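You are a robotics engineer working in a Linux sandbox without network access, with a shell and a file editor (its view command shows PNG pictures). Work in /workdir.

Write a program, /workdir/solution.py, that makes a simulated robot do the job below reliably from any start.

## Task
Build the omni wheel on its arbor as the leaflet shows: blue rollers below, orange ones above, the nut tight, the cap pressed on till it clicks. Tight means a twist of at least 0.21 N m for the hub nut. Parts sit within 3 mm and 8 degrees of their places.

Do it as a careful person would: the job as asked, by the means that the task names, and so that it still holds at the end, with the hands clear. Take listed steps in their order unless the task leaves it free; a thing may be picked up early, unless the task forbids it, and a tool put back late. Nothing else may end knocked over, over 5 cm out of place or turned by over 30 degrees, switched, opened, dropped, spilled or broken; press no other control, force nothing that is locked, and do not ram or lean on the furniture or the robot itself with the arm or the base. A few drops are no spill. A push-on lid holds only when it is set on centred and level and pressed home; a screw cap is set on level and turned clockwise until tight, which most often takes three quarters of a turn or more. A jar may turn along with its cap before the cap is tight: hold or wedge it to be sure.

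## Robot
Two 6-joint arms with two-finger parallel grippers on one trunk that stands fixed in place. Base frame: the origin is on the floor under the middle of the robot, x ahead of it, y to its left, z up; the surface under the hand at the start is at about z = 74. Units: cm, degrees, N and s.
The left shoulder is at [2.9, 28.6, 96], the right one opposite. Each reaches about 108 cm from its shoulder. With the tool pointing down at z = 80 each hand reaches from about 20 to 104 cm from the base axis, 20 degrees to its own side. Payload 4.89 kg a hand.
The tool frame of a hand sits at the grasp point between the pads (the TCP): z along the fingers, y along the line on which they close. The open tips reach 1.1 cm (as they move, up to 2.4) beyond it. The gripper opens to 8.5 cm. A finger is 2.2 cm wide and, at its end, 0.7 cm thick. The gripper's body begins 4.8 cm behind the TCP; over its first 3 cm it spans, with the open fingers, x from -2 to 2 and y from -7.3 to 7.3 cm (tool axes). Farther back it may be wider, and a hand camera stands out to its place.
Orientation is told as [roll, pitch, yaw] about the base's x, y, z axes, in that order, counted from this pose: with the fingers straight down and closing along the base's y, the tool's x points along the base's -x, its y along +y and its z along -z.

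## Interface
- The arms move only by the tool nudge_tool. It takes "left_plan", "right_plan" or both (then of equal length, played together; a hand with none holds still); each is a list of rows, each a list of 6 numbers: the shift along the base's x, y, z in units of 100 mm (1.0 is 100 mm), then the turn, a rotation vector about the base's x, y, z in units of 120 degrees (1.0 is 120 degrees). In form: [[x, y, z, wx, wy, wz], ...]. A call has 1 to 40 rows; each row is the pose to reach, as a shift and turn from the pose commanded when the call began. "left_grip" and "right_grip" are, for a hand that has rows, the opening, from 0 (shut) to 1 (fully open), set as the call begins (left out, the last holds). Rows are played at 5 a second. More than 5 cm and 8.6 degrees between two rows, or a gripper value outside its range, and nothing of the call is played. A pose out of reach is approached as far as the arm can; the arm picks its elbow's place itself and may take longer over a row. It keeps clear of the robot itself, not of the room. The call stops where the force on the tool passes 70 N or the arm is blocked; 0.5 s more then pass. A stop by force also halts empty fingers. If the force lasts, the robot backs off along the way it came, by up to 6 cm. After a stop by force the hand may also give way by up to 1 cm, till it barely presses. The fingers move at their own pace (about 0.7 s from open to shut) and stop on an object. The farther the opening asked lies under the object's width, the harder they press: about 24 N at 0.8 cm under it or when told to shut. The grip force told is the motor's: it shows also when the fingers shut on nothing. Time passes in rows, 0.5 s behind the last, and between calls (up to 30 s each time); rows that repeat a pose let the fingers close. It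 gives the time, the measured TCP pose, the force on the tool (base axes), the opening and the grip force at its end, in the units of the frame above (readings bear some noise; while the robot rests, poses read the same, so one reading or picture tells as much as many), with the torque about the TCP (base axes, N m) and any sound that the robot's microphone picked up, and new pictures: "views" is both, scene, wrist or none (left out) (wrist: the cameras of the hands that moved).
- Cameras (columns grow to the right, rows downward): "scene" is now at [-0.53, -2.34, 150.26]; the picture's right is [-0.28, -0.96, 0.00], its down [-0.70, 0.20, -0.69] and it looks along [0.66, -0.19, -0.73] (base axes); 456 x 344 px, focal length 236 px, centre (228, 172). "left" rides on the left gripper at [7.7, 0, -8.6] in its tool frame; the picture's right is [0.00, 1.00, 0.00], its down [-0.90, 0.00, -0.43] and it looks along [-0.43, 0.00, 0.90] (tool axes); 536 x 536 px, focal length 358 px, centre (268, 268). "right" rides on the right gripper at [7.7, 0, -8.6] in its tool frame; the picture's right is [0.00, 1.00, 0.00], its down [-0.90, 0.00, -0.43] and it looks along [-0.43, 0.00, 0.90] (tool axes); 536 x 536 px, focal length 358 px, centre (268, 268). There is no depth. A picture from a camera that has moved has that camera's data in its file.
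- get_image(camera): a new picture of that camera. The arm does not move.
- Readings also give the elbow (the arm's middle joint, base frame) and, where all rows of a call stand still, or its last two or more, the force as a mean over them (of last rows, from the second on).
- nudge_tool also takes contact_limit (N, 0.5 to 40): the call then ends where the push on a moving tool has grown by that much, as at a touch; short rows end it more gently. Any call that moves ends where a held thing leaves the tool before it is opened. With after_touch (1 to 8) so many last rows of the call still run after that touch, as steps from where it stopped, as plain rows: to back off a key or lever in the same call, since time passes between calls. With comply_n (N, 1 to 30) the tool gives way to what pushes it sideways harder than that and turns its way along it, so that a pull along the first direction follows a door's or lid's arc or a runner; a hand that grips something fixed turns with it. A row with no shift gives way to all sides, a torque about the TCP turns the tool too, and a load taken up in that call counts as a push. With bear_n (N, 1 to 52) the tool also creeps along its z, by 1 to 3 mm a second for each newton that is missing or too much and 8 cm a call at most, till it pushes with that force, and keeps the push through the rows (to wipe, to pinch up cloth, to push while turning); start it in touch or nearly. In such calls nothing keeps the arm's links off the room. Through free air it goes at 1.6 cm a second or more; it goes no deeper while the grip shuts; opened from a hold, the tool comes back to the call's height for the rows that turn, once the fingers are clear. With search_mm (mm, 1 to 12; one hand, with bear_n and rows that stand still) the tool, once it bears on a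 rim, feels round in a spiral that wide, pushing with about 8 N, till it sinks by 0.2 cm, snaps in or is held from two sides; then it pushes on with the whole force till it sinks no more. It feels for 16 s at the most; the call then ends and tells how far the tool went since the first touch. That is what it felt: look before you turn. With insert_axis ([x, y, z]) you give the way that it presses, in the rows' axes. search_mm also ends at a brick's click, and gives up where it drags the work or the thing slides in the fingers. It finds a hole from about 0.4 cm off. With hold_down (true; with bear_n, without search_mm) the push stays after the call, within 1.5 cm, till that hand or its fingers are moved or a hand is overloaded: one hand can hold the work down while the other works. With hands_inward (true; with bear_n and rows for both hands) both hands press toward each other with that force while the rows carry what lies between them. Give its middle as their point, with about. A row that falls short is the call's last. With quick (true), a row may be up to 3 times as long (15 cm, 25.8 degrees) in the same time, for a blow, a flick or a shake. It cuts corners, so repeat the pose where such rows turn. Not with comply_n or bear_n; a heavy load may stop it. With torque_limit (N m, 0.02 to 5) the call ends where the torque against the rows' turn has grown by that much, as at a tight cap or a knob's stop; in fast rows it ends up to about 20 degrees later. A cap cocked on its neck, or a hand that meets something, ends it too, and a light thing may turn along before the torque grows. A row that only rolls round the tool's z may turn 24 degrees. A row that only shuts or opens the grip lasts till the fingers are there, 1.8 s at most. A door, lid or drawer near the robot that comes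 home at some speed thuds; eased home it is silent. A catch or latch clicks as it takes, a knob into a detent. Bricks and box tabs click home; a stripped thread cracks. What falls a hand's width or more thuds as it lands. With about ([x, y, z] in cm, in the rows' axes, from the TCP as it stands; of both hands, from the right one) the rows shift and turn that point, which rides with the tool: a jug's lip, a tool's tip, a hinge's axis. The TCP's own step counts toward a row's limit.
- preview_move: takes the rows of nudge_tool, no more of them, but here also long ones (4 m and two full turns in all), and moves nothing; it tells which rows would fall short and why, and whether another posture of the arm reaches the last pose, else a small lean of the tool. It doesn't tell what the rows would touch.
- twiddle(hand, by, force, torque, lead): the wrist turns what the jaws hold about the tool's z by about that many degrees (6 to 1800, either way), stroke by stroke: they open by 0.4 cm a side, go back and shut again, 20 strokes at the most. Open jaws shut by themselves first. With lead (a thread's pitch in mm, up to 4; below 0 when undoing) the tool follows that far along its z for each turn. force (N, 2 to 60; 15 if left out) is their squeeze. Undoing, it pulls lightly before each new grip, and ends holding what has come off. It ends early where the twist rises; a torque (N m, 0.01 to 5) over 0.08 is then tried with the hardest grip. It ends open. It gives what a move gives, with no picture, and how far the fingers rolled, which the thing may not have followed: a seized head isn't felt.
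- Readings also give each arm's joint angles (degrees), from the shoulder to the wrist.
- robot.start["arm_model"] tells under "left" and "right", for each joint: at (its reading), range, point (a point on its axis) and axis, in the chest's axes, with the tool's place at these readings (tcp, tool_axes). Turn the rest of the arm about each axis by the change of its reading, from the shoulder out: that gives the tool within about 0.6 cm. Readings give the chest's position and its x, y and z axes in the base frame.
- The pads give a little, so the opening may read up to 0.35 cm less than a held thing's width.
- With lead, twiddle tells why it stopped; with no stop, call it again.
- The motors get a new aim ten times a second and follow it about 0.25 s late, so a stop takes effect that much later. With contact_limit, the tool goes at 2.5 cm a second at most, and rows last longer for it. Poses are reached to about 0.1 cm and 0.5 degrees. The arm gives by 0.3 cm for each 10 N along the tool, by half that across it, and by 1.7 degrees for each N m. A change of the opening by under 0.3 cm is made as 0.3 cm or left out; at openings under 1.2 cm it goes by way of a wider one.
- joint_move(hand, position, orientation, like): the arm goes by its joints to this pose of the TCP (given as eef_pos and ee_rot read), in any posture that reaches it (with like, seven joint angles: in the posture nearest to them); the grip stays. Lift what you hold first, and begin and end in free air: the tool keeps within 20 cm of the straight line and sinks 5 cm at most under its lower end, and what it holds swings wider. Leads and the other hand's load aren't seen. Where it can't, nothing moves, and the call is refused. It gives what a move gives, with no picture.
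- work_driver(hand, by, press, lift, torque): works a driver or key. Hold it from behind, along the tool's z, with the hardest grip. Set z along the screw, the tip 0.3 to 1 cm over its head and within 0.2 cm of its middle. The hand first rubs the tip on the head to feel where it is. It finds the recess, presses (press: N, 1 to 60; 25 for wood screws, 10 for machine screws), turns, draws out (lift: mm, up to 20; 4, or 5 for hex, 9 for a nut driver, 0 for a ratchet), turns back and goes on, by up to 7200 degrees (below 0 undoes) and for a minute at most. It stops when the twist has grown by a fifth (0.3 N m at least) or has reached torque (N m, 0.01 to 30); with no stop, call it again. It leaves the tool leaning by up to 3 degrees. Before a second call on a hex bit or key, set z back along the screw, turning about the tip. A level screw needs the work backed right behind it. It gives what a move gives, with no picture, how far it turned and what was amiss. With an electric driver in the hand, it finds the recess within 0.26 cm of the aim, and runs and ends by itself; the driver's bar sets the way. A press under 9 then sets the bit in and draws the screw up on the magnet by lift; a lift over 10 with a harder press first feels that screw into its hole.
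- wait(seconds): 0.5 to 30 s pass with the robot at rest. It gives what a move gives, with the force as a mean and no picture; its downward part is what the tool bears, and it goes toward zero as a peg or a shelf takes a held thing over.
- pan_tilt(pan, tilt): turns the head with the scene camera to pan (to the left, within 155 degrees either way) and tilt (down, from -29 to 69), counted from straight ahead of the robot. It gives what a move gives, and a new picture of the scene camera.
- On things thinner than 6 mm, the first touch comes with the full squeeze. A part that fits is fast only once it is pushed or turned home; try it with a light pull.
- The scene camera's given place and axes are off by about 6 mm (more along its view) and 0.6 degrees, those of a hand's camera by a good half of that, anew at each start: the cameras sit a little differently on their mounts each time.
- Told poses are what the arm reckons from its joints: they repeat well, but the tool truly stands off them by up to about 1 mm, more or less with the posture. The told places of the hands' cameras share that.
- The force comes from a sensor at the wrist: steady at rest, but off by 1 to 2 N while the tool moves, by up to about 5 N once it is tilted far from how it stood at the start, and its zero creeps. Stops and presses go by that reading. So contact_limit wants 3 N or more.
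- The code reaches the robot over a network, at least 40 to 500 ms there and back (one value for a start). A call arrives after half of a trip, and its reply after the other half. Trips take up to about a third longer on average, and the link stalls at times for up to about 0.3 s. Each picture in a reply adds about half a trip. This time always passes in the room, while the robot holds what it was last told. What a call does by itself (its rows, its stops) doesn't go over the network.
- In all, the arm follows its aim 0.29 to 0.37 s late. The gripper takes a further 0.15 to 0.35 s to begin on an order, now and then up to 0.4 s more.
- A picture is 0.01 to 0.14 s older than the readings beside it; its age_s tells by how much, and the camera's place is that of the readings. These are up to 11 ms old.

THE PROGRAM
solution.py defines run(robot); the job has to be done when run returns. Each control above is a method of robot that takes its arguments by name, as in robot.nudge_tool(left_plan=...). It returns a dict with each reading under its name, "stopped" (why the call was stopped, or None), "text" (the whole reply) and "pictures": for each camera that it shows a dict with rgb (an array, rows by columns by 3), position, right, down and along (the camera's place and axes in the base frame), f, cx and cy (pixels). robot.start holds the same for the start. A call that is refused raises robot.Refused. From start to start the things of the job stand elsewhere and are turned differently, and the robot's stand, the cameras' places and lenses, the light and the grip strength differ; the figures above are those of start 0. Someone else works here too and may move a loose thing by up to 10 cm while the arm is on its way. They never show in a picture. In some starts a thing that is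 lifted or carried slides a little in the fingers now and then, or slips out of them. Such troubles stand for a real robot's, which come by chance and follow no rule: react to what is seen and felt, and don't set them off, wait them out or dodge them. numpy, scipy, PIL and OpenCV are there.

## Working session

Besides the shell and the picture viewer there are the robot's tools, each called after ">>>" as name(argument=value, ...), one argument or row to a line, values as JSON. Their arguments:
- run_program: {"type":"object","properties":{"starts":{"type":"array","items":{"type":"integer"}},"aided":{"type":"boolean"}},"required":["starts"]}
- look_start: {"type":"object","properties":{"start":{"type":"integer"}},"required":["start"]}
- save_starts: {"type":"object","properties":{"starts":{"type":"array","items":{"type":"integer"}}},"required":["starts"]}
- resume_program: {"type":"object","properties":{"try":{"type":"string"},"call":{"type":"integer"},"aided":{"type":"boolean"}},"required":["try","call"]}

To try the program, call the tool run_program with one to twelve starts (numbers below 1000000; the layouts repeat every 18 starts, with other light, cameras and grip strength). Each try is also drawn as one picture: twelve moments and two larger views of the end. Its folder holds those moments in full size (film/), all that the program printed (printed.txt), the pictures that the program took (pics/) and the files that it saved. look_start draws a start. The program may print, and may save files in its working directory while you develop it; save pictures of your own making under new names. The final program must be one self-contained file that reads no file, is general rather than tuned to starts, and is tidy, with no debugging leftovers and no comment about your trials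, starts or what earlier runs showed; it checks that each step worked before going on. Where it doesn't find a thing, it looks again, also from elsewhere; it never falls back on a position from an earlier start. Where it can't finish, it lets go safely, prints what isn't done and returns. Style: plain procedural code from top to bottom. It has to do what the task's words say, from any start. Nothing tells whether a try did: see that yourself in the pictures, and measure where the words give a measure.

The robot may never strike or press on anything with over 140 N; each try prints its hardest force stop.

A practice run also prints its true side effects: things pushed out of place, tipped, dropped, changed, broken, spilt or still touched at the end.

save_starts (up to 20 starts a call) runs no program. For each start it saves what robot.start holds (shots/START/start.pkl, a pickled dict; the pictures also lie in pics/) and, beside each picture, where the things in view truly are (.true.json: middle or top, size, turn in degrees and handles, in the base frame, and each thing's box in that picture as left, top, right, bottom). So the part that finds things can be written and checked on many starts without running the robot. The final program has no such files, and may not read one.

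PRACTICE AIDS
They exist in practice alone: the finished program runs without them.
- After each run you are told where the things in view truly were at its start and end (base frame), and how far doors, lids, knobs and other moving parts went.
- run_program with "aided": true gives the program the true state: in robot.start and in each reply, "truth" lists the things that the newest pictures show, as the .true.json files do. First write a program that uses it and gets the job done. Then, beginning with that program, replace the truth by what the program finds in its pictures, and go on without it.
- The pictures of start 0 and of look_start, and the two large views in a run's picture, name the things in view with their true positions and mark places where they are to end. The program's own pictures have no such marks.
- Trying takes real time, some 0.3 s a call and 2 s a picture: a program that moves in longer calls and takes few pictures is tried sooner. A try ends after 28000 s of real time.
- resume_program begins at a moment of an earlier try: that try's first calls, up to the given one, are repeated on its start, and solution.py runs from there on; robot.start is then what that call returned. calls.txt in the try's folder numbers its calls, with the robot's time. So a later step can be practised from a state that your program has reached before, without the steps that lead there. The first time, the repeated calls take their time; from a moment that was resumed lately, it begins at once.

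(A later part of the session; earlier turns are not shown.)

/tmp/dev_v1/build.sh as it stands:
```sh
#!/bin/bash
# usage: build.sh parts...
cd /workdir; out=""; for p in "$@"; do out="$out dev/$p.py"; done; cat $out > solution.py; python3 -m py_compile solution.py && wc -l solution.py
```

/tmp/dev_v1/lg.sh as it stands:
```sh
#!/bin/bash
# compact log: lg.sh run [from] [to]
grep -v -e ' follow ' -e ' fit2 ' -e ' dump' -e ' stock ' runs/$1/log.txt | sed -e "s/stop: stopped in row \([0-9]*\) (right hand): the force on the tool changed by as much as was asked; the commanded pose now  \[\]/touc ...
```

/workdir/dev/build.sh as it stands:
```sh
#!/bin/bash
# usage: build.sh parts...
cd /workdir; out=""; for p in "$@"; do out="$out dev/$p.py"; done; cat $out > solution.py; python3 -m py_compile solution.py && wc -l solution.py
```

```bash
cd /workdir; sed -n 860,1280p solution.py
```

```text
            wrist = abs(bearing(-axes[:, 0]))
            if wrist <= MAX_YAW and -axes[2, 2] >= np.cos(np.radians(MAX_LEAN)) and max(overreach(grip)) <= 0:
                for (higher, more), closer in product(way.levels, (0, 0.6)):
                    cost = way.cost + price + more + 0.15 * closer + 0.0004 * wrist
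                    opening, sink = way.width + 1.4 - closer, max(0, higher - HIGHEST)
                    yield dict(backed(grip, higher), opening=opening, cost=cost, sink=sink)


def alike(grip, other):
    return apart(grip, other) < 1 and abs(grip["R"][:, 1] @ other["R"][:, 1]) > 0.94


def plan_grip(thing, *ignored):
    """The grip, with its merit, that leaves the hand the most room and a view of the thing at the least cost."""
    shape, best = SHAPES[thing["kind"]], {"merit": -np.inf}
    outer = shape["cloud"][np.linalg.norm(shape["cloud"][:, :2], axis=1) > 2.4]
    points = np.vstack([obstacles(thing, thing, *ignored), placed(outer, thing)])
    distance = np.linalg.norm(points - thing["p"], axis=1)
    points = points[(distance < 7) | (distance < 22) & (points[:, 2] > thing["p"][2] + 0.5)]
    floor = np.clip(thing["p"][2] - shape["rest"], state.floor - 0.2, state.floor)
    for grip in sorted(grips_on(thing), key=lambda grip: grip["cost"]):
        if 0.5 - grip["cost"] > best["merit"]:
            boxes = hand_boxes(grip["width"], grip["opening"])
            room = min(clearance(grip, boxes, points), 0.3 + 2 * (lowest(grip, boxes) - floor), 0.5)
            failed = sum(alike(grip, old) for old in state.failed_grips)
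            blind = not in_sight(thing, backed(grip, 5), points)
            merit = room - grip["cost"] - (room < 0.03) - 0.25 * failed - 0.5 * blind
            best = max(best, dict(grip, merit=merit), key=lambda plan: plan["merit"])
    return best


def settled(thing):
    """The thing set level on the mat, if it is all on the mat and nearly in that pose; else None."""
    shape, axis = SHAPES[thing["kind"]], thing["R"][:, 0 if thing["kind"] in ROLLERS else 2]
    level = upright(thing["kind"], [*thing["p"][:2], state.floor + shape["rest"]], bearing(thing["R"][:, 0]))
    spread = np.abs((placed(shape["faces"], level) - state.mat["p"]) @ state.mat["R"]).max(0)[:2]
    slope = abs(axis[2]) if thing["kind"] in ROLLERS else np.linalg.norm(axis - UP)
    lying = abs(thing["p"] - level["p"])[2] < 0.25 and slope < 0.09
    return level if lying and all(spread < state.mat["half"]) else None


def mouth_votes(cap, view):
    """How many of the cap's ends in a picture look as they should, less those that do not: only its mouth is dark."""
    value, sight = view["hsv"][..., 2], eye(view)[0] - cap["p"]
    body = np.median(sample(value, project(view, placed(SHAPES["cap"]["faces"], cap))))
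    facing = sight @ cap["R"][:, 2] / np.linalg.norm(sight)
    end = lattice(0.2, 0.2, 0.2).reshape(-1, 3) + np.sign(facing) * CAP * UP
    dark = sample(value, project(view, placed(end, cap))).min() < (0.35 + 0.35 * abs(facing)) * body
    return (abs(facing) > 0.12) * (1 if dark == (facing < 0) else -1)


def posture_of(cap, views):
    """The cap as it lies: upright, on its side or on its head."""
    postures = [LEVEL, 180 * heading(0)] + [90 * heading(way) for way in range(0, 360, 45)]
    fits = [refine(dict(cap, R=turned(lean)), views, [0.5, 0.5, 0.5, 12, 12, 0], CLOSING_IN) for lean in postures]
    votes = [(fit["R"][2, 2] > 0.9) + sum(mouth_votes(fit, view) for view in views) for fit in fits]
    best = fits[np.argmax([fit["support"] + 0.1 * vote for fit, vote in zip(fits, votes)])]
    return best if best["R"][2, 2] < 0.96 else dict(best, R=np.eye(3))


def follow(thing, view, turning=True):
    """A resting thing's place and, with turning, its yaw, fitted anew to one picture."""
    return refine(thing, [view], [0.4, 0.4, 0.01, 0, 0, turning * doubt_about(thing["kind"])[5]], (14, 9, 6, 4, 2, 2))


def let_go(spare=0.7, distance=4.0):
    """Opens the jaws a little and draws the hand back."""
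    move(state.tool, rest=3, opening=min(8.5, float(reading("opening")) + spare))
    state.held = None
    move(backed(state.tool, distance), pace=1.0)


def pick_up(kind):
    """Takes the handiest loose part of a kind, or first a part that lies in its way.

    Tells whether the part that was asked for sits in the hand so that it can be fitted.
    """
    search_for(kind)
    grip, thing = max(((plan_grip(thing), thing) for thing in state.loose if thing["kind"] == kind),
                      key=lambda pair: pair[0]["merit"])
    for other in others(state.loose, thing) if grip["merit"] < -0.15 else []:
        if apart(other, thing) < 10 and other["kind"] != "washer":
            aside = plan_grip(other)
            if min(aside["merit"], plan_grip(thing, other)["merit"]) > grip["merit"] + 0.25:
                take(other, aside)
                return False
    if "p" not in grip:
        raise Unfinished(f"a part of the kind '{kind}' lies out of reach")
    return take(thing, grip)


def take(known, grip):
    """Looks at a part from two sides and grasps it; tells whether it sits in the hand so that it can be fitted."""
    yaw, points = lean_and_yaw(grip["R"])[1], obstacles(known, known)
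    yaws = yaw - np.copysign(1, yaw) * np.array([75, -75, 130, 45])
    poses = [viewpoint(known["p"], 24, yaw) for yaw in yaws[np.abs(yaws) <= MAX_YAW]]
    side = look(*way_to(max(poses, key=lambda pose: in_sight(known, pose, points))), opening=8.5)
    above = look(*way_to(backed(grip, 5)), opening=grip["opening"])
    thing = posture_of(known, [side, above]) if known["kind"] == "cap" else known
    thing = refine(thing, [side, above], doubt_about(thing["kind"]), CLOSING_IN)
    level = settled(thing)
    thing = follow(level or thing, above)
    state.loose = others(state.loose, known)
    if confirmed(thing, [above]):
        grip = plan_grip(thing)
        if "p" in grip and grasp(thing, grip):
            return held_true(bool(level))
    else:
        state.missed.append(known)
    state.failed_grips += [grip] * ("p" in grip)
    state.loose = []
    return False


def grasp(thing, grip):
    """Goes down on a thing by touch (on a thin one right to the mat), shuts the jaws and tells whether it is held."""
    turning = np.linalg.norm(turn_between(state.tool, grip)) > 8
    move(*way_to(backed(grip, 5)) if turning else [], backed(grip, 3), opening=grip["opening"])
    thin = lowest(grip, hand_boxes(grip["width"], grip["opening"])) < state.floor
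    grip = backed(grip, -0.45 if thin else -grip["sink"])
    for back in (0.4, 0.12):
        if move(grip, pace=0.25, contact_limit=4):
            break
        move(backed(state.tool, back))
    if np.linalg.norm(state.tool["p"] - grip["p"]) < 0.5:
        view = look(state.tool, rest=4, opening=0)
        thing = follow(thing, view, turning=thing["kind"] in DISCS)
        if abs(view["opening"] - grip["width"]) < 0.45 and (thing["support"] > 0.3 or has_colour(thing, [view])):
            state.held = dict(relative(thing, view), width=grip["width"])
            state.held["outline"] = held_outline(view)
            return True
    let_go(grip["opening"] - reading("opening"), 5)
    return False


def held_true(from_mat):
    """Whether the held part sits square and deep enough between the jaws for its place on the wheel."""
    held = state.held
    if held["kind"] in ROLLERS:
        return from_mat and abs(held["R"][0, 0]) > 0.997 and abs(held["p"][0]) < 0.25 and held["p"][2] < 2.35
    return held["R"][2, 2] < (-0.75 if held["kind"] in DISCS else -0.997)


def held_outline(view):
    """Where some marks on the held part appear in a picture of the hand's camera."""
    seen = refine(absolute(state.held, view), [view], [0.3, 0.3, 0.3, 5, 5, 5], (12, 8, 5, 3, 2))
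    if seen["kind"] in ROLLERS:
        marks = [[-1.5, 0, 0], [1.5, 0, 0]]
    else:
        marks = [[3, 0, 0], [0, 3, 0]] if seen["kind"] in DISCS else [[0, 0, 0]]
    return project(view, placed(np.array(marks), seen))


def still_held():
    """Whether the jaws still have the part's width between them."""
    if state.held and reading("opening") < state.held["width"] - 0.7:
        state.held, state.loose = None, []
    return bool(state.held)


def tool_for(seat, axes):
    """The tool pose nearest to the given axes that puts the held part in its seat, as far as the hand can lean."""
    held, own = state.held, 0 if state.held["kind"] in ROLLERS else 2
    has, wanted = axes @ held["R"][:, own], seat["R"][:, own]
    if held["kind"] in ROLLERS and has @ wanted < 0:
        wanted = -wanted
    lean, yaw = lean_and_yaw(Rotation.align_vectors(wanted, has)[0].as_matrix() @ axes)
    axes = attitude(yaw, lean * MAX_LEAN / max(MAX_LEAN, np.linalg.norm(lean)))
    if held["kind"] in DISCS:
        axes = turned(UP * wrapped(bearing(seat["R"][:, 0]) - bearing(axes @ held["R"][:, 0]), 72)) @ axes
    return {"p": seat["p"] - axes @ held["p"], "R": axes}


def lay_down():
    """Lays the held part on a free spot of the mat, from where it can be taken anew."""
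    kind, width = state.held["kind"], state.held["width"]
    radius = np.linalg.norm(SHAPES[kind]["cloud"][:, :2], axis=1).max()
    boxes, points, plans = hand_boxes(width, width + 1.4)[:-1], obstacles(state.mat), []
    hold = tool_for(upright(kind, SHAPES[kind]["rest"] * UP, 0), DOWN)
    lift = max(0, -placed(SHAPES[kind]["cloud"], absolute(state.held, hold))[:, 2].min())
    for spot in placed(lattice(*state.mat["half"] - max(4, radius - 1.5), 1.5).reshape(-1, 3), state.mat):
        pose, near = shifted(hold, spot + lift * UP), points[np.abs(points - spot).max(1) < 15]
        handy = sum(max(overreach(shifted(each, 2 * UP))) < -1 for each in (pose, {"p": spot + 2 * UP, "R": DOWN}))
        free = np.linalg.norm((near - spot)[:, :2], axis=1).min(initial=99) - radius
        plans.append((min(clearance(pose, boxes, near), free, 2.5) + handy - 0.01 * apart(pose, state.tool), pose))
    pose = max(plans, key=lambda plan: plan[0])[1]
    move(*way_to(shifted(pose, 2.5 * UP)))
    if still_held():
        move(shifted(pose, -0.4 * UP), pace=0.15, contact_limit=3)
        laid = absolute(state.held, pose)
        state.loose = state.loose + [upright(kind, laid["p"], bearing(laid["R"][:, 0]))] if lift < 1 else []
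        let_go()


# ---------------------------------------------------------------- building the wheel

TRIES = 12             # how often a part may be picked up
NUT_TORQUE = 0.3       # N m
THREAD = 1.5           # the stud's pitch in mm
HEIGHTS = {  # the origins of the stacked parts over the lower carrier's top
    "carrier": DECK, "cover": 3.65, "washer": 3.95, "nut": 4.95, "cap": 5.78,
}


def carry_to(pose, deck):
    """Carries the held part to a pose near the wheel and looks at both.

    Gives the deck as it is seen from there, or None if the part has slid in the fingers or out of them.
    """
    view = look(*way_to(pose))
    if not still_held() or np.abs(held_outline(view) - state.held["outline"]).max() > 4:
        return None
    above = [thing for thing in state.built if thing["kind"] in ROLLERS and thing["p"][2] > deck["p"][2] - 1]
    view = without(view, above + [absolute(state.held, view)])
    return refine(deck, [view], [0.05, 0.05, 0.005, 0, 0, 0.7], (4, 3, 2, 2))


def height_over(seat):
    """How far the held part stands over its seat."""
    return placed(state.held["p"], read_pose())[2] - seat["p"][2]


def pocket(kind, deck, angle):
    """A roller's seat in the pocket at an angle of a deck, and tool axes that lean away from the stud there."""
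    outward = bearing(deck["R"][:, 0]) + angle
    seat = upright(kind, deck["p"] + SEAT_RADIUS * heading(outward) - SEAT_DEPTH * UP, outward + 90)
    return seat, attitude(wrapped(outward + 90, 180), 14 * heading(outward + 90))


def feel_into_pocket(seat, axes):
    """Lowers the held roller till its axle is in the slots, shifting it by where it touches; tells whether it is in."""
    pose = tool_for(seat, axes)
    along = iter((0.08, -0.08, 0.16, -0.16, 0.04, -0.04, 0.24, -0.24))
    across = iter((0.1, -0.1, 0.22, -0.22, 0.4, -0.4))
    shift = [0.0, 0.0, 0.0]
    while None not in shift and still_held():
        aim = shifted(pose, seat["R"] @ shift)
        move(shifted(aim, 1.5 * UP), pace=0.6)
        move(shifted(aim, -0.15 * UP), pace=0.09, contact_limit=3)
        height = height_over(seat)
        if height < 0.42:
            return still_held()
        move(shifted(state.tool, UP * (1.5 - height)), pace=0.6)
        if height > 0.85:
            shift[0] = next(along, None)
        else:
            shift[1] = next(across, None)
    return False


def fit_roller(kind, deck, angle):
    """Puts a roller into the pocket at an angle of a deck."""
    for _ in range(TRIES):
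        seen = pick_up(kind) and carry_to(shifted(tool_for(*pocket(kind, deck, angle)), 3 * UP), deck)
        if seen and feel_into_pocket(*pocket(kind, seen, angle)):
            let_go()
            state.built.append(pocket(kind, seen, angle)[0])
            return
        if still_held():
            lay_down()
    raise Unfinished(f"one of the {kind} rollers would not go into its pocket")


def look_round(thing):
    """Pictures of a part of the wheel from three sides."""
    yaws = np.copysign(90, lean_and_yaw(state.tool["R"])[1]) * np.array([1, 0, -1])
    return [look(*way_to(viewpoint(thing["p"], 22, yaw, 8 * heading(yaw - 90))), opening=8.5) for yaw in yaws]


def found_in(seat, views):
    """The part as the views show it, if it sits in its seat; else None."""
    thing = refine(seat, views, doubt_about(seat["kind"]), (7, 5, 3, 2, 2))
    return thing if confirmed(thing, views) and np.abs(thing["p"] - seat["p"]).max() < 0.25 else None


def fill_row(kind, deck, first):
    """Puts a roller into each of a deck's five pockets, the first of which lies at the given angle."""
    earlier, empty = list(state.built), first + 72 * np.arange(5)
    seats = {angle: pocket(kind, deck, angle)[0] for angle in empty}
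    for _ in range(4):
        for angle in empty:
            fit_roller(kind, deck, angle)
        views = look_round(deck)
        empty = [angle for angle, seat in seats.items() if not found_in(seat, views)]
        state.built = earlier + [seat for angle, seat in seats.items() if angle not in empty]
        if not empty:
            return
        state.loose = []
    raise Unfinished(f"the {kind} rollers are not all in their pockets")


def lower_onto_stud(kind, deck, stop):
    """Takes a part and lowers it over the stud by touch, until it is less than stop over its seat.

    Gives that seat with the part still in the hand, or None with the hand empty.
    """
    seat = dict(shifted(state.wheel, HEIGHTS[kind] * UP), kind=kind)
    over = UP * (STUD_TOP + SHAPES[kind]["rest"] + 1 - HEIGHTS[kind])
    pose = pick_up(kind) and min((tool_for(seat, attitude(yaw)) for yaw in (0, 45, -45, 90, -90)),
                                 key=lambda pose: max(*overreach(shifted(pose, over)), 0))
    seen = pose and carry_to(shifted(pose, over - 4 * pose["R"][:, 0] * [1, 1, 0]), deck)
    if seen:
        seat = upright(kind, [*seen["p"][:2], seat["p"][2]], bearing(seen["R"][:, 0]))
        pose = tool_for(seat, pose["R"])
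        move(shifted(pose, over), pace=1.5, rest=1)
        for pushes in range(5):
            if pushes:
                search = {"search_mm": 4, "insert_axis": [0, 0, -1]} if pushes > 1 or height_over(seat) > 1 else {}
                move(state.tool, rest=4, bear_n=10, **search)
                state.tool = read_pose()
                pose = shifted(pose, (placed(state.held["p"], state.tool) - placed(state.held["p"], pose)) * [1, 1, 0])
                move(shifted(pose, UP * height_over(seat)))
            move(shifted(pose, -0.2 * UP), pace=0.2, contact_limit=3)
            if not still_held() or height_over(seat) < stop:
                return seat if state.held else None
        move(shifted(pose, over), pace=1.0)
    if still_held():
        lay_down()
    return None


def note_built(seat):
    """Takes the hand off a part and looks whether it sits in its seat; gives it as built, or None."""
    let_go(0.7, 6)
    thing = found_in(seat, look_round(seat))
    if thing:
        thing["p"][2] = seat["p"][2]
        state.built.append(thing)
    else:
        state.loose = []
    return thing


def stack(kind, deck):
    """Puts the middle carrier, the cover, the washer or the cap on the wheel; gives it as it lies there."""
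    for _ in range(TRIES):
        seat = lower_onto_stud(kind, deck, 0.17 if kind in DISCS else 0.4)
        thing = seat and note_built(seat)
        if thing:
            return thing
    raise Unfinished(f"the {kind} would not go onto the wheel")


def run_nut_down(seat):
    """Screws the nut on in short runs, setting the open jaws low round it after each; tells whether it came tight."""
    low = seat["p"] + UP * (tip_depth(GRIPS["nut"][0]) - GRIPS["nut"][1] + 0.15)
    for _ in range(20):
        state.reply = state.robot.twiddle(hand="right", by=300, force=15, torque=NUT_TORQUE, lead=THREAD)
        state.tool = read_pose()
        if "torque asked" in (state.reply["stopped"] or ""):
            return True
        move(state.tool, rest=2, opening=4.4)
        move({"p": low, "R": attitude(lean_and_yaw(state.tool["R"])[1])}, pace=0.5)
    return False


def screw_on_nut(deck):
    """Sets the nut on the stud, screws it down tight and looks whether it sits on the washer."""
    for _ in range(TRIES):
        seat = lower_onto_stud("nut", deck, 1.3)
        if seat:
            tight = run_nut_down(seat)
            if note_built(seat) and tight:
                return
            break
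    raise Unfinished("the nut was not screwed down tight")


def press_on_cap(deck):
    """Sets the cap on the stud and presses it till it clicks with the shut finger tips, which cannot pull it off."""
    state.clicked = False
    cap = stack("cap", deck)
    for force in (35, 42, 50):
        move(*way_to({"p": cap["p"] + UP * (CAP + tip_depth(0) + 0.6), "R": DOWN}), opening=0)
        move(state.tool, rest=10, bear_n=force)
        state.tool = read_pose()
        move(backed(state.tool, 4), pace=1.0)
        if state.clicked:
            return
    state.built.pop()
    raise Unfinished("the cap did not click")


def begin(robot):
    """Sets up what is known at the start and moves the left hand out of the way."""
    start = robot.start
    state.robot, state.reply = robot, start
    state.tool, state.held, state.clicked = read_pose(), None, False
    state.mat, state.floor = None, 74.2
    state.built, state.loose, state.fixtures, state.missed, state.failed_grips = [], [], [], [], []
    state.shoulder = start["chest position"] + start["arm_model"]["right"]["point"][0] @ np.array(start["chest axes"])
    state.lens_place, state.lens_axes = MOUNT_PLACE, MOUNT_AXES
    aside = max(0, 40 - start["left_eef_pos"][1])
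    robot.nudge_tool(left_plan=[[0, aside / 100 * step, 0, 0, 0, 0] for step in range(1, 11)])


def withdraw():
    """Lays down what is still in the hand and lifts the hand clear."""
    if still_held():
        lay_down()
    if state.mat:
        move(raised(backed(state.tool, 3), state.floor + 25))


def run(robot):
    begin(robot)
    try:
        survey()
        fill_row("blue", state.wheel, 0)
        carrier = stack("carrier", state.wheel)
        fill_row("orange", carrier, 36)
        cover = stack("cover", carrier)
        stack("washer", cover)
        screw_on_nut(cover)
        press_on_cap(cover)
        print("The wheel is built: the nut is tight and the cap has clicked on.")
    except (Unfinished, robot.Refused) as trouble:
        left = [kind for kind, count in PARTS.items() if sum(thing["kind"] == kind for thing in state.built) < count]
        print(f"Not finished: {trouble}. Still to be fitted: {', '.join(left)}.")
    withdraw()
```

```bash
cd /workdir; cat dev/xc.py dev/xl.py dev/sum.py dev/lg.sh
```

```text
import pickle
np.set_printoptions(suppress=True,linewidth=170,precision=3)
def overlay(view,things,zoom=2,half=None):
    im=cv2.resize(np.clip(view['rgb'],0,255).astype(np.uint8),None,fx=zoom,fy=zoom,interpolation=cv2.INTER_CUBIC)
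    for t in things:
        pts,n=contour(t,view)
        for u in project(view,pts): cv2.circle(im,tuple(np.round(((u+.5)*zoom-.5)*8).astype(int)),7,(255,0,255),-1,cv2.LINE_AA,3)
    if half:
        c=((project(view,things[0]['p'])+.5)*zoom).astype(int);h=int(half*zoom)
        im=cv2.copyMakeBorder(im,h,h,h,h,0);c=np.clip(c,0,536*zoom-1);im=im[c[1]:c[1]+2*h,c[0]:c[0]+2*h]
    return im
def show(t): return '%s p %s x %s z %s yaw %.1f sup %.2f n %d sc %.2f'%(t['kind'],t['p'].round(3),t['R'][:,0].round(3),t['R'][:,2].round(3),bearing(t['R'][:,0]),t.get('support',-1),t.get('seen',-1),t.get('score',-1))
def sheet(ims,cols,out='view/a.png'):
    ims=list(ims)
    while len(ims)%cols: ims.append(ims[0]*0)
    cv2.imwrite(out,np.vstack([np.hstack(ims[i:i+cols]) for i in range(0,len(ims),cols)])[...,::-1])

import time as _time
_log=open('log.txt','w');_t0=_time.time();_n=[0];_pf=open('Q.pkl','wb')
def L(*a): print('%4.0f #%d'%(_time.time()-_t0,_n[0]),*a,file=_log,flush=True)
def brief(t):
    if t is None or isinstance(t,bool): return str(t)
    if 'kind' in t:
        ax=t['R'][:,0 if t['kind'] in ROLLERS else 2]
        return '%s %s ax %s yaw %.1f s%.2f n%d'%(t['kind'],t['p'].round(2),ax.round(3),bearing(t['R'][:,0]),t.get('support',-1),t.get('seen',-1))
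    if 'p' not in t: return str(t)
    l,y=lean_and_yaw(t['R']);return '%s yaw %.0f lean %s'%(t['p'].round(2),y,l[:2].round(0))+(' o%.1f m%.2f c%.2f'%(t['opening'],t['merit'],t['cost']) if 'merit' in t else '')
class Spy:
    def __init__(s,r): s.r=r;s.start=r.start;s.Refused=r.Refused
    def __getattr__(s,name):
        f=getattr(s.r,name)
        def g(**k):
            _n[0]+=1;r=f(**k);snd=[l for l in r['text'].split('\n') if any(w in l.lower() for w in ('sound','click','thud','heard','crack','out of reach'))]
            if name=='get_image' and not snd: return r
            if name=='get_image': L('  * get_image',snd);return r
            if r['stopped'] or snd or name!='nudge_tool' or 'bear_n' in k:
                L('  *',name,{a:b for a,b in k.items() if 'plan' not in a},'stop:',str(r['stopped'])[:110],[x[:200] for x in snd],'F',r['right_contact_force'],'T',r['right_ft_torque'],'o',r['right_opening'])
            if name!='nudge_tool' or 'bear_n' in k: L('    ',[l[:400] for l in r['text'].split('\n') if not l.startswith(('left_','right_','chest','head','time'))])
            return r
        return g
def _wrap(name,fn):
    f=globals()[name]
    def g(*a,**k):
        r=f(*a,**k);fn(r,*a,**k);return r
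    globals()[name]=g
_begin=begin
def begin(robot): _begin(Spy(robot))
_mv=make_view
def make_view(p,o):
    v=_mv(p,o);v['n']=_n[0];pickle.dump((_n[0],dict(p,rgb=cv2.imencode('.jpg',p['rgb'],[cv2.IMWRITE_JPEG_QUALITY,97,cv2.IMWRITE_JPEG_SAMPLING_FACTOR,cv2.IMWRITE_JPEG_SAMPLING_FACTOR_444])[1]),o),_pf);_pf.flush();return v
_wrap('find_wheel',lambda r:L('wheel',brief(state.wheel),'lens',(state.lens_place-MOUNT_PLACE).round(2)))
_wrap('take_stock',lambda r,*a:L('stock',' '.join('%s%s'%(t['kind'][:2],t['p'].round(1)) for t in state.loose)))
_wrap('follow',lambda r,t,v,**k:L('  follow',brief(r),'d',(r['p']-t['p']).round(2)))
_wrap('settled',lambda r,t:L('  fit2',brief(t),'settled',bool(r)))
_wrap('grasp',lambda r,t,g:L('grasp',r,brief(g),'open',float(reading('opening')),'held',brief(state.held)))
_wrap('held_outline',lambda r,v:L('  outline',(r-state.held.get('outline',r)).round(1).ravel()) if 'outline' in state.held else 0)
_wrap('carry_to',lambda r,p,d:L('carry',brief(r),'d',r and (r['p']-d['p']).round(3),r and round(wrapped(bearing(r['R'][:,0])-bearing(d['R'][:,0])),2)))
_wrap('height_over',lambda r,s:L('  height %.2f'%r,'lat',((placed(state.held['p'],read_pose())-s['p'])@s['R'])[:2].round(2)))
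_wrap('lay_down',lambda r:L('LAY DOWN'))
_cf=confirmed
def confirmed(t,v,*a):
    r=_cf(t,v,*a);state.last=t
    if len(v)<4 and not r: L('  UNCONFIRMED',brief(t),has_colour(t,v))
    return r
_wrap('found_in',lambda r,s,v:L('SEATED' if r else 'NOT SEATED',brief(state.last),((state.last['p']-s['p'])@s['R']).round(2)))
for _f in ('survey','fit_roller','fill_row','stack','screw_on_nut'): _wrap(_f,lambda *a:dump())
cv2.setNumThreads(1)
def dump():
    pickle.dump({k:v for k,v in vars(state).items() if k not in('robot','reply')},open('state_%d.pkl'%_n[0],'wb'));L('dump')
def restore(robot,run,n):
    vars(state).update(pickle.load(open('/workdir/runs/%s/state_%d.pkl'%(run,n),'rb')));state.robot,state.reply=Spy(robot),robot.start;_n[0]=n
_take=take
def take(k,g):
    L('take',brief(k),'|',brief(g));return _take(k,g)
import sys,glob,re
for d in sorted(glob.glob(f'runs/{sys.argv[1]}_start*'),key=lambda d:int(d.split('start')[1])):
    t=open(d+'/log.txt').read().split('\n');ev=[]
    for l in t:
        m=re.match(r' *(\d+) #(\d+) +(.*)',l)
        if not m: continue
        n,x=m[2],m[3]
        if x.startswith('*') and 'heard' in x: ev.append(re.search(r"heard: ([a-z, ]*)",x)[1].upper()+n)
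        if x.startswith('grasp False'): ev.append('G!'+n)
        elif x.startswith('carry None'): ev.append('SLID'+n)
        elif x.startswith('LAY'): ev.append('lay'+n)
        elif x.startswith('NOT SEATED'): ev.append('NS'+n)
        elif x.startswith('stock') and int(n)>35: ev.append('stock'+n)
        elif 'left the tool' in x: ev.append('DROP'+n)
        elif x.startswith('* nudge') and 'contact_limit' not in x and 'bear_n' not in x and 'stop: None' not in x: ev.append('STOP'+n)
        elif 'search_mm' in x and x.startswith('*'): ev.append('search'+n)
        elif x.startswith('height') and 0.42<float(x.split()[1]) and kind in('blue','orange'): ev.append('h'+n)
        if x.startswith('take'): kind=x.split()[1]
    print(d[5:],t[-2].split()[:2],' '.join(ev))
#!/bin/bash
# compact log: lg.sh run [from] [to]
grep -v -e ' take ' -e ' follow ' -e ' fit2 ' -e ' dump' -e ' stock ' runs/$1/log.txt | sed -e "s/stop: stopped in row \([0-9]*\) (right hand): the force on the tool changed by as much as was asked; the commanded pose now  \[\]/touch\1/" -e "s/\* nudge_tool {'contact_limit': [0-9.]*}//" -e 's/  */ /g' -e 's/\[ /[/g' | awk -v a=${2:-0} -v b=${3:-9999} '{n=substr($2,2)+0; if(n>=a&&n<=b)print}' | cut -c1-${W:-170}
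```

```bash
cd /workdir; cp solution.py dev/final_v1.py; dev/build.sh p1_shapes p2_vision p3_motion p4_survey p5_handle p6_build xc xl; df -h /workdir | tail -1
```

```text
1354 solution.py
/dev/vda        252G  6.6G   75G   9% /
```

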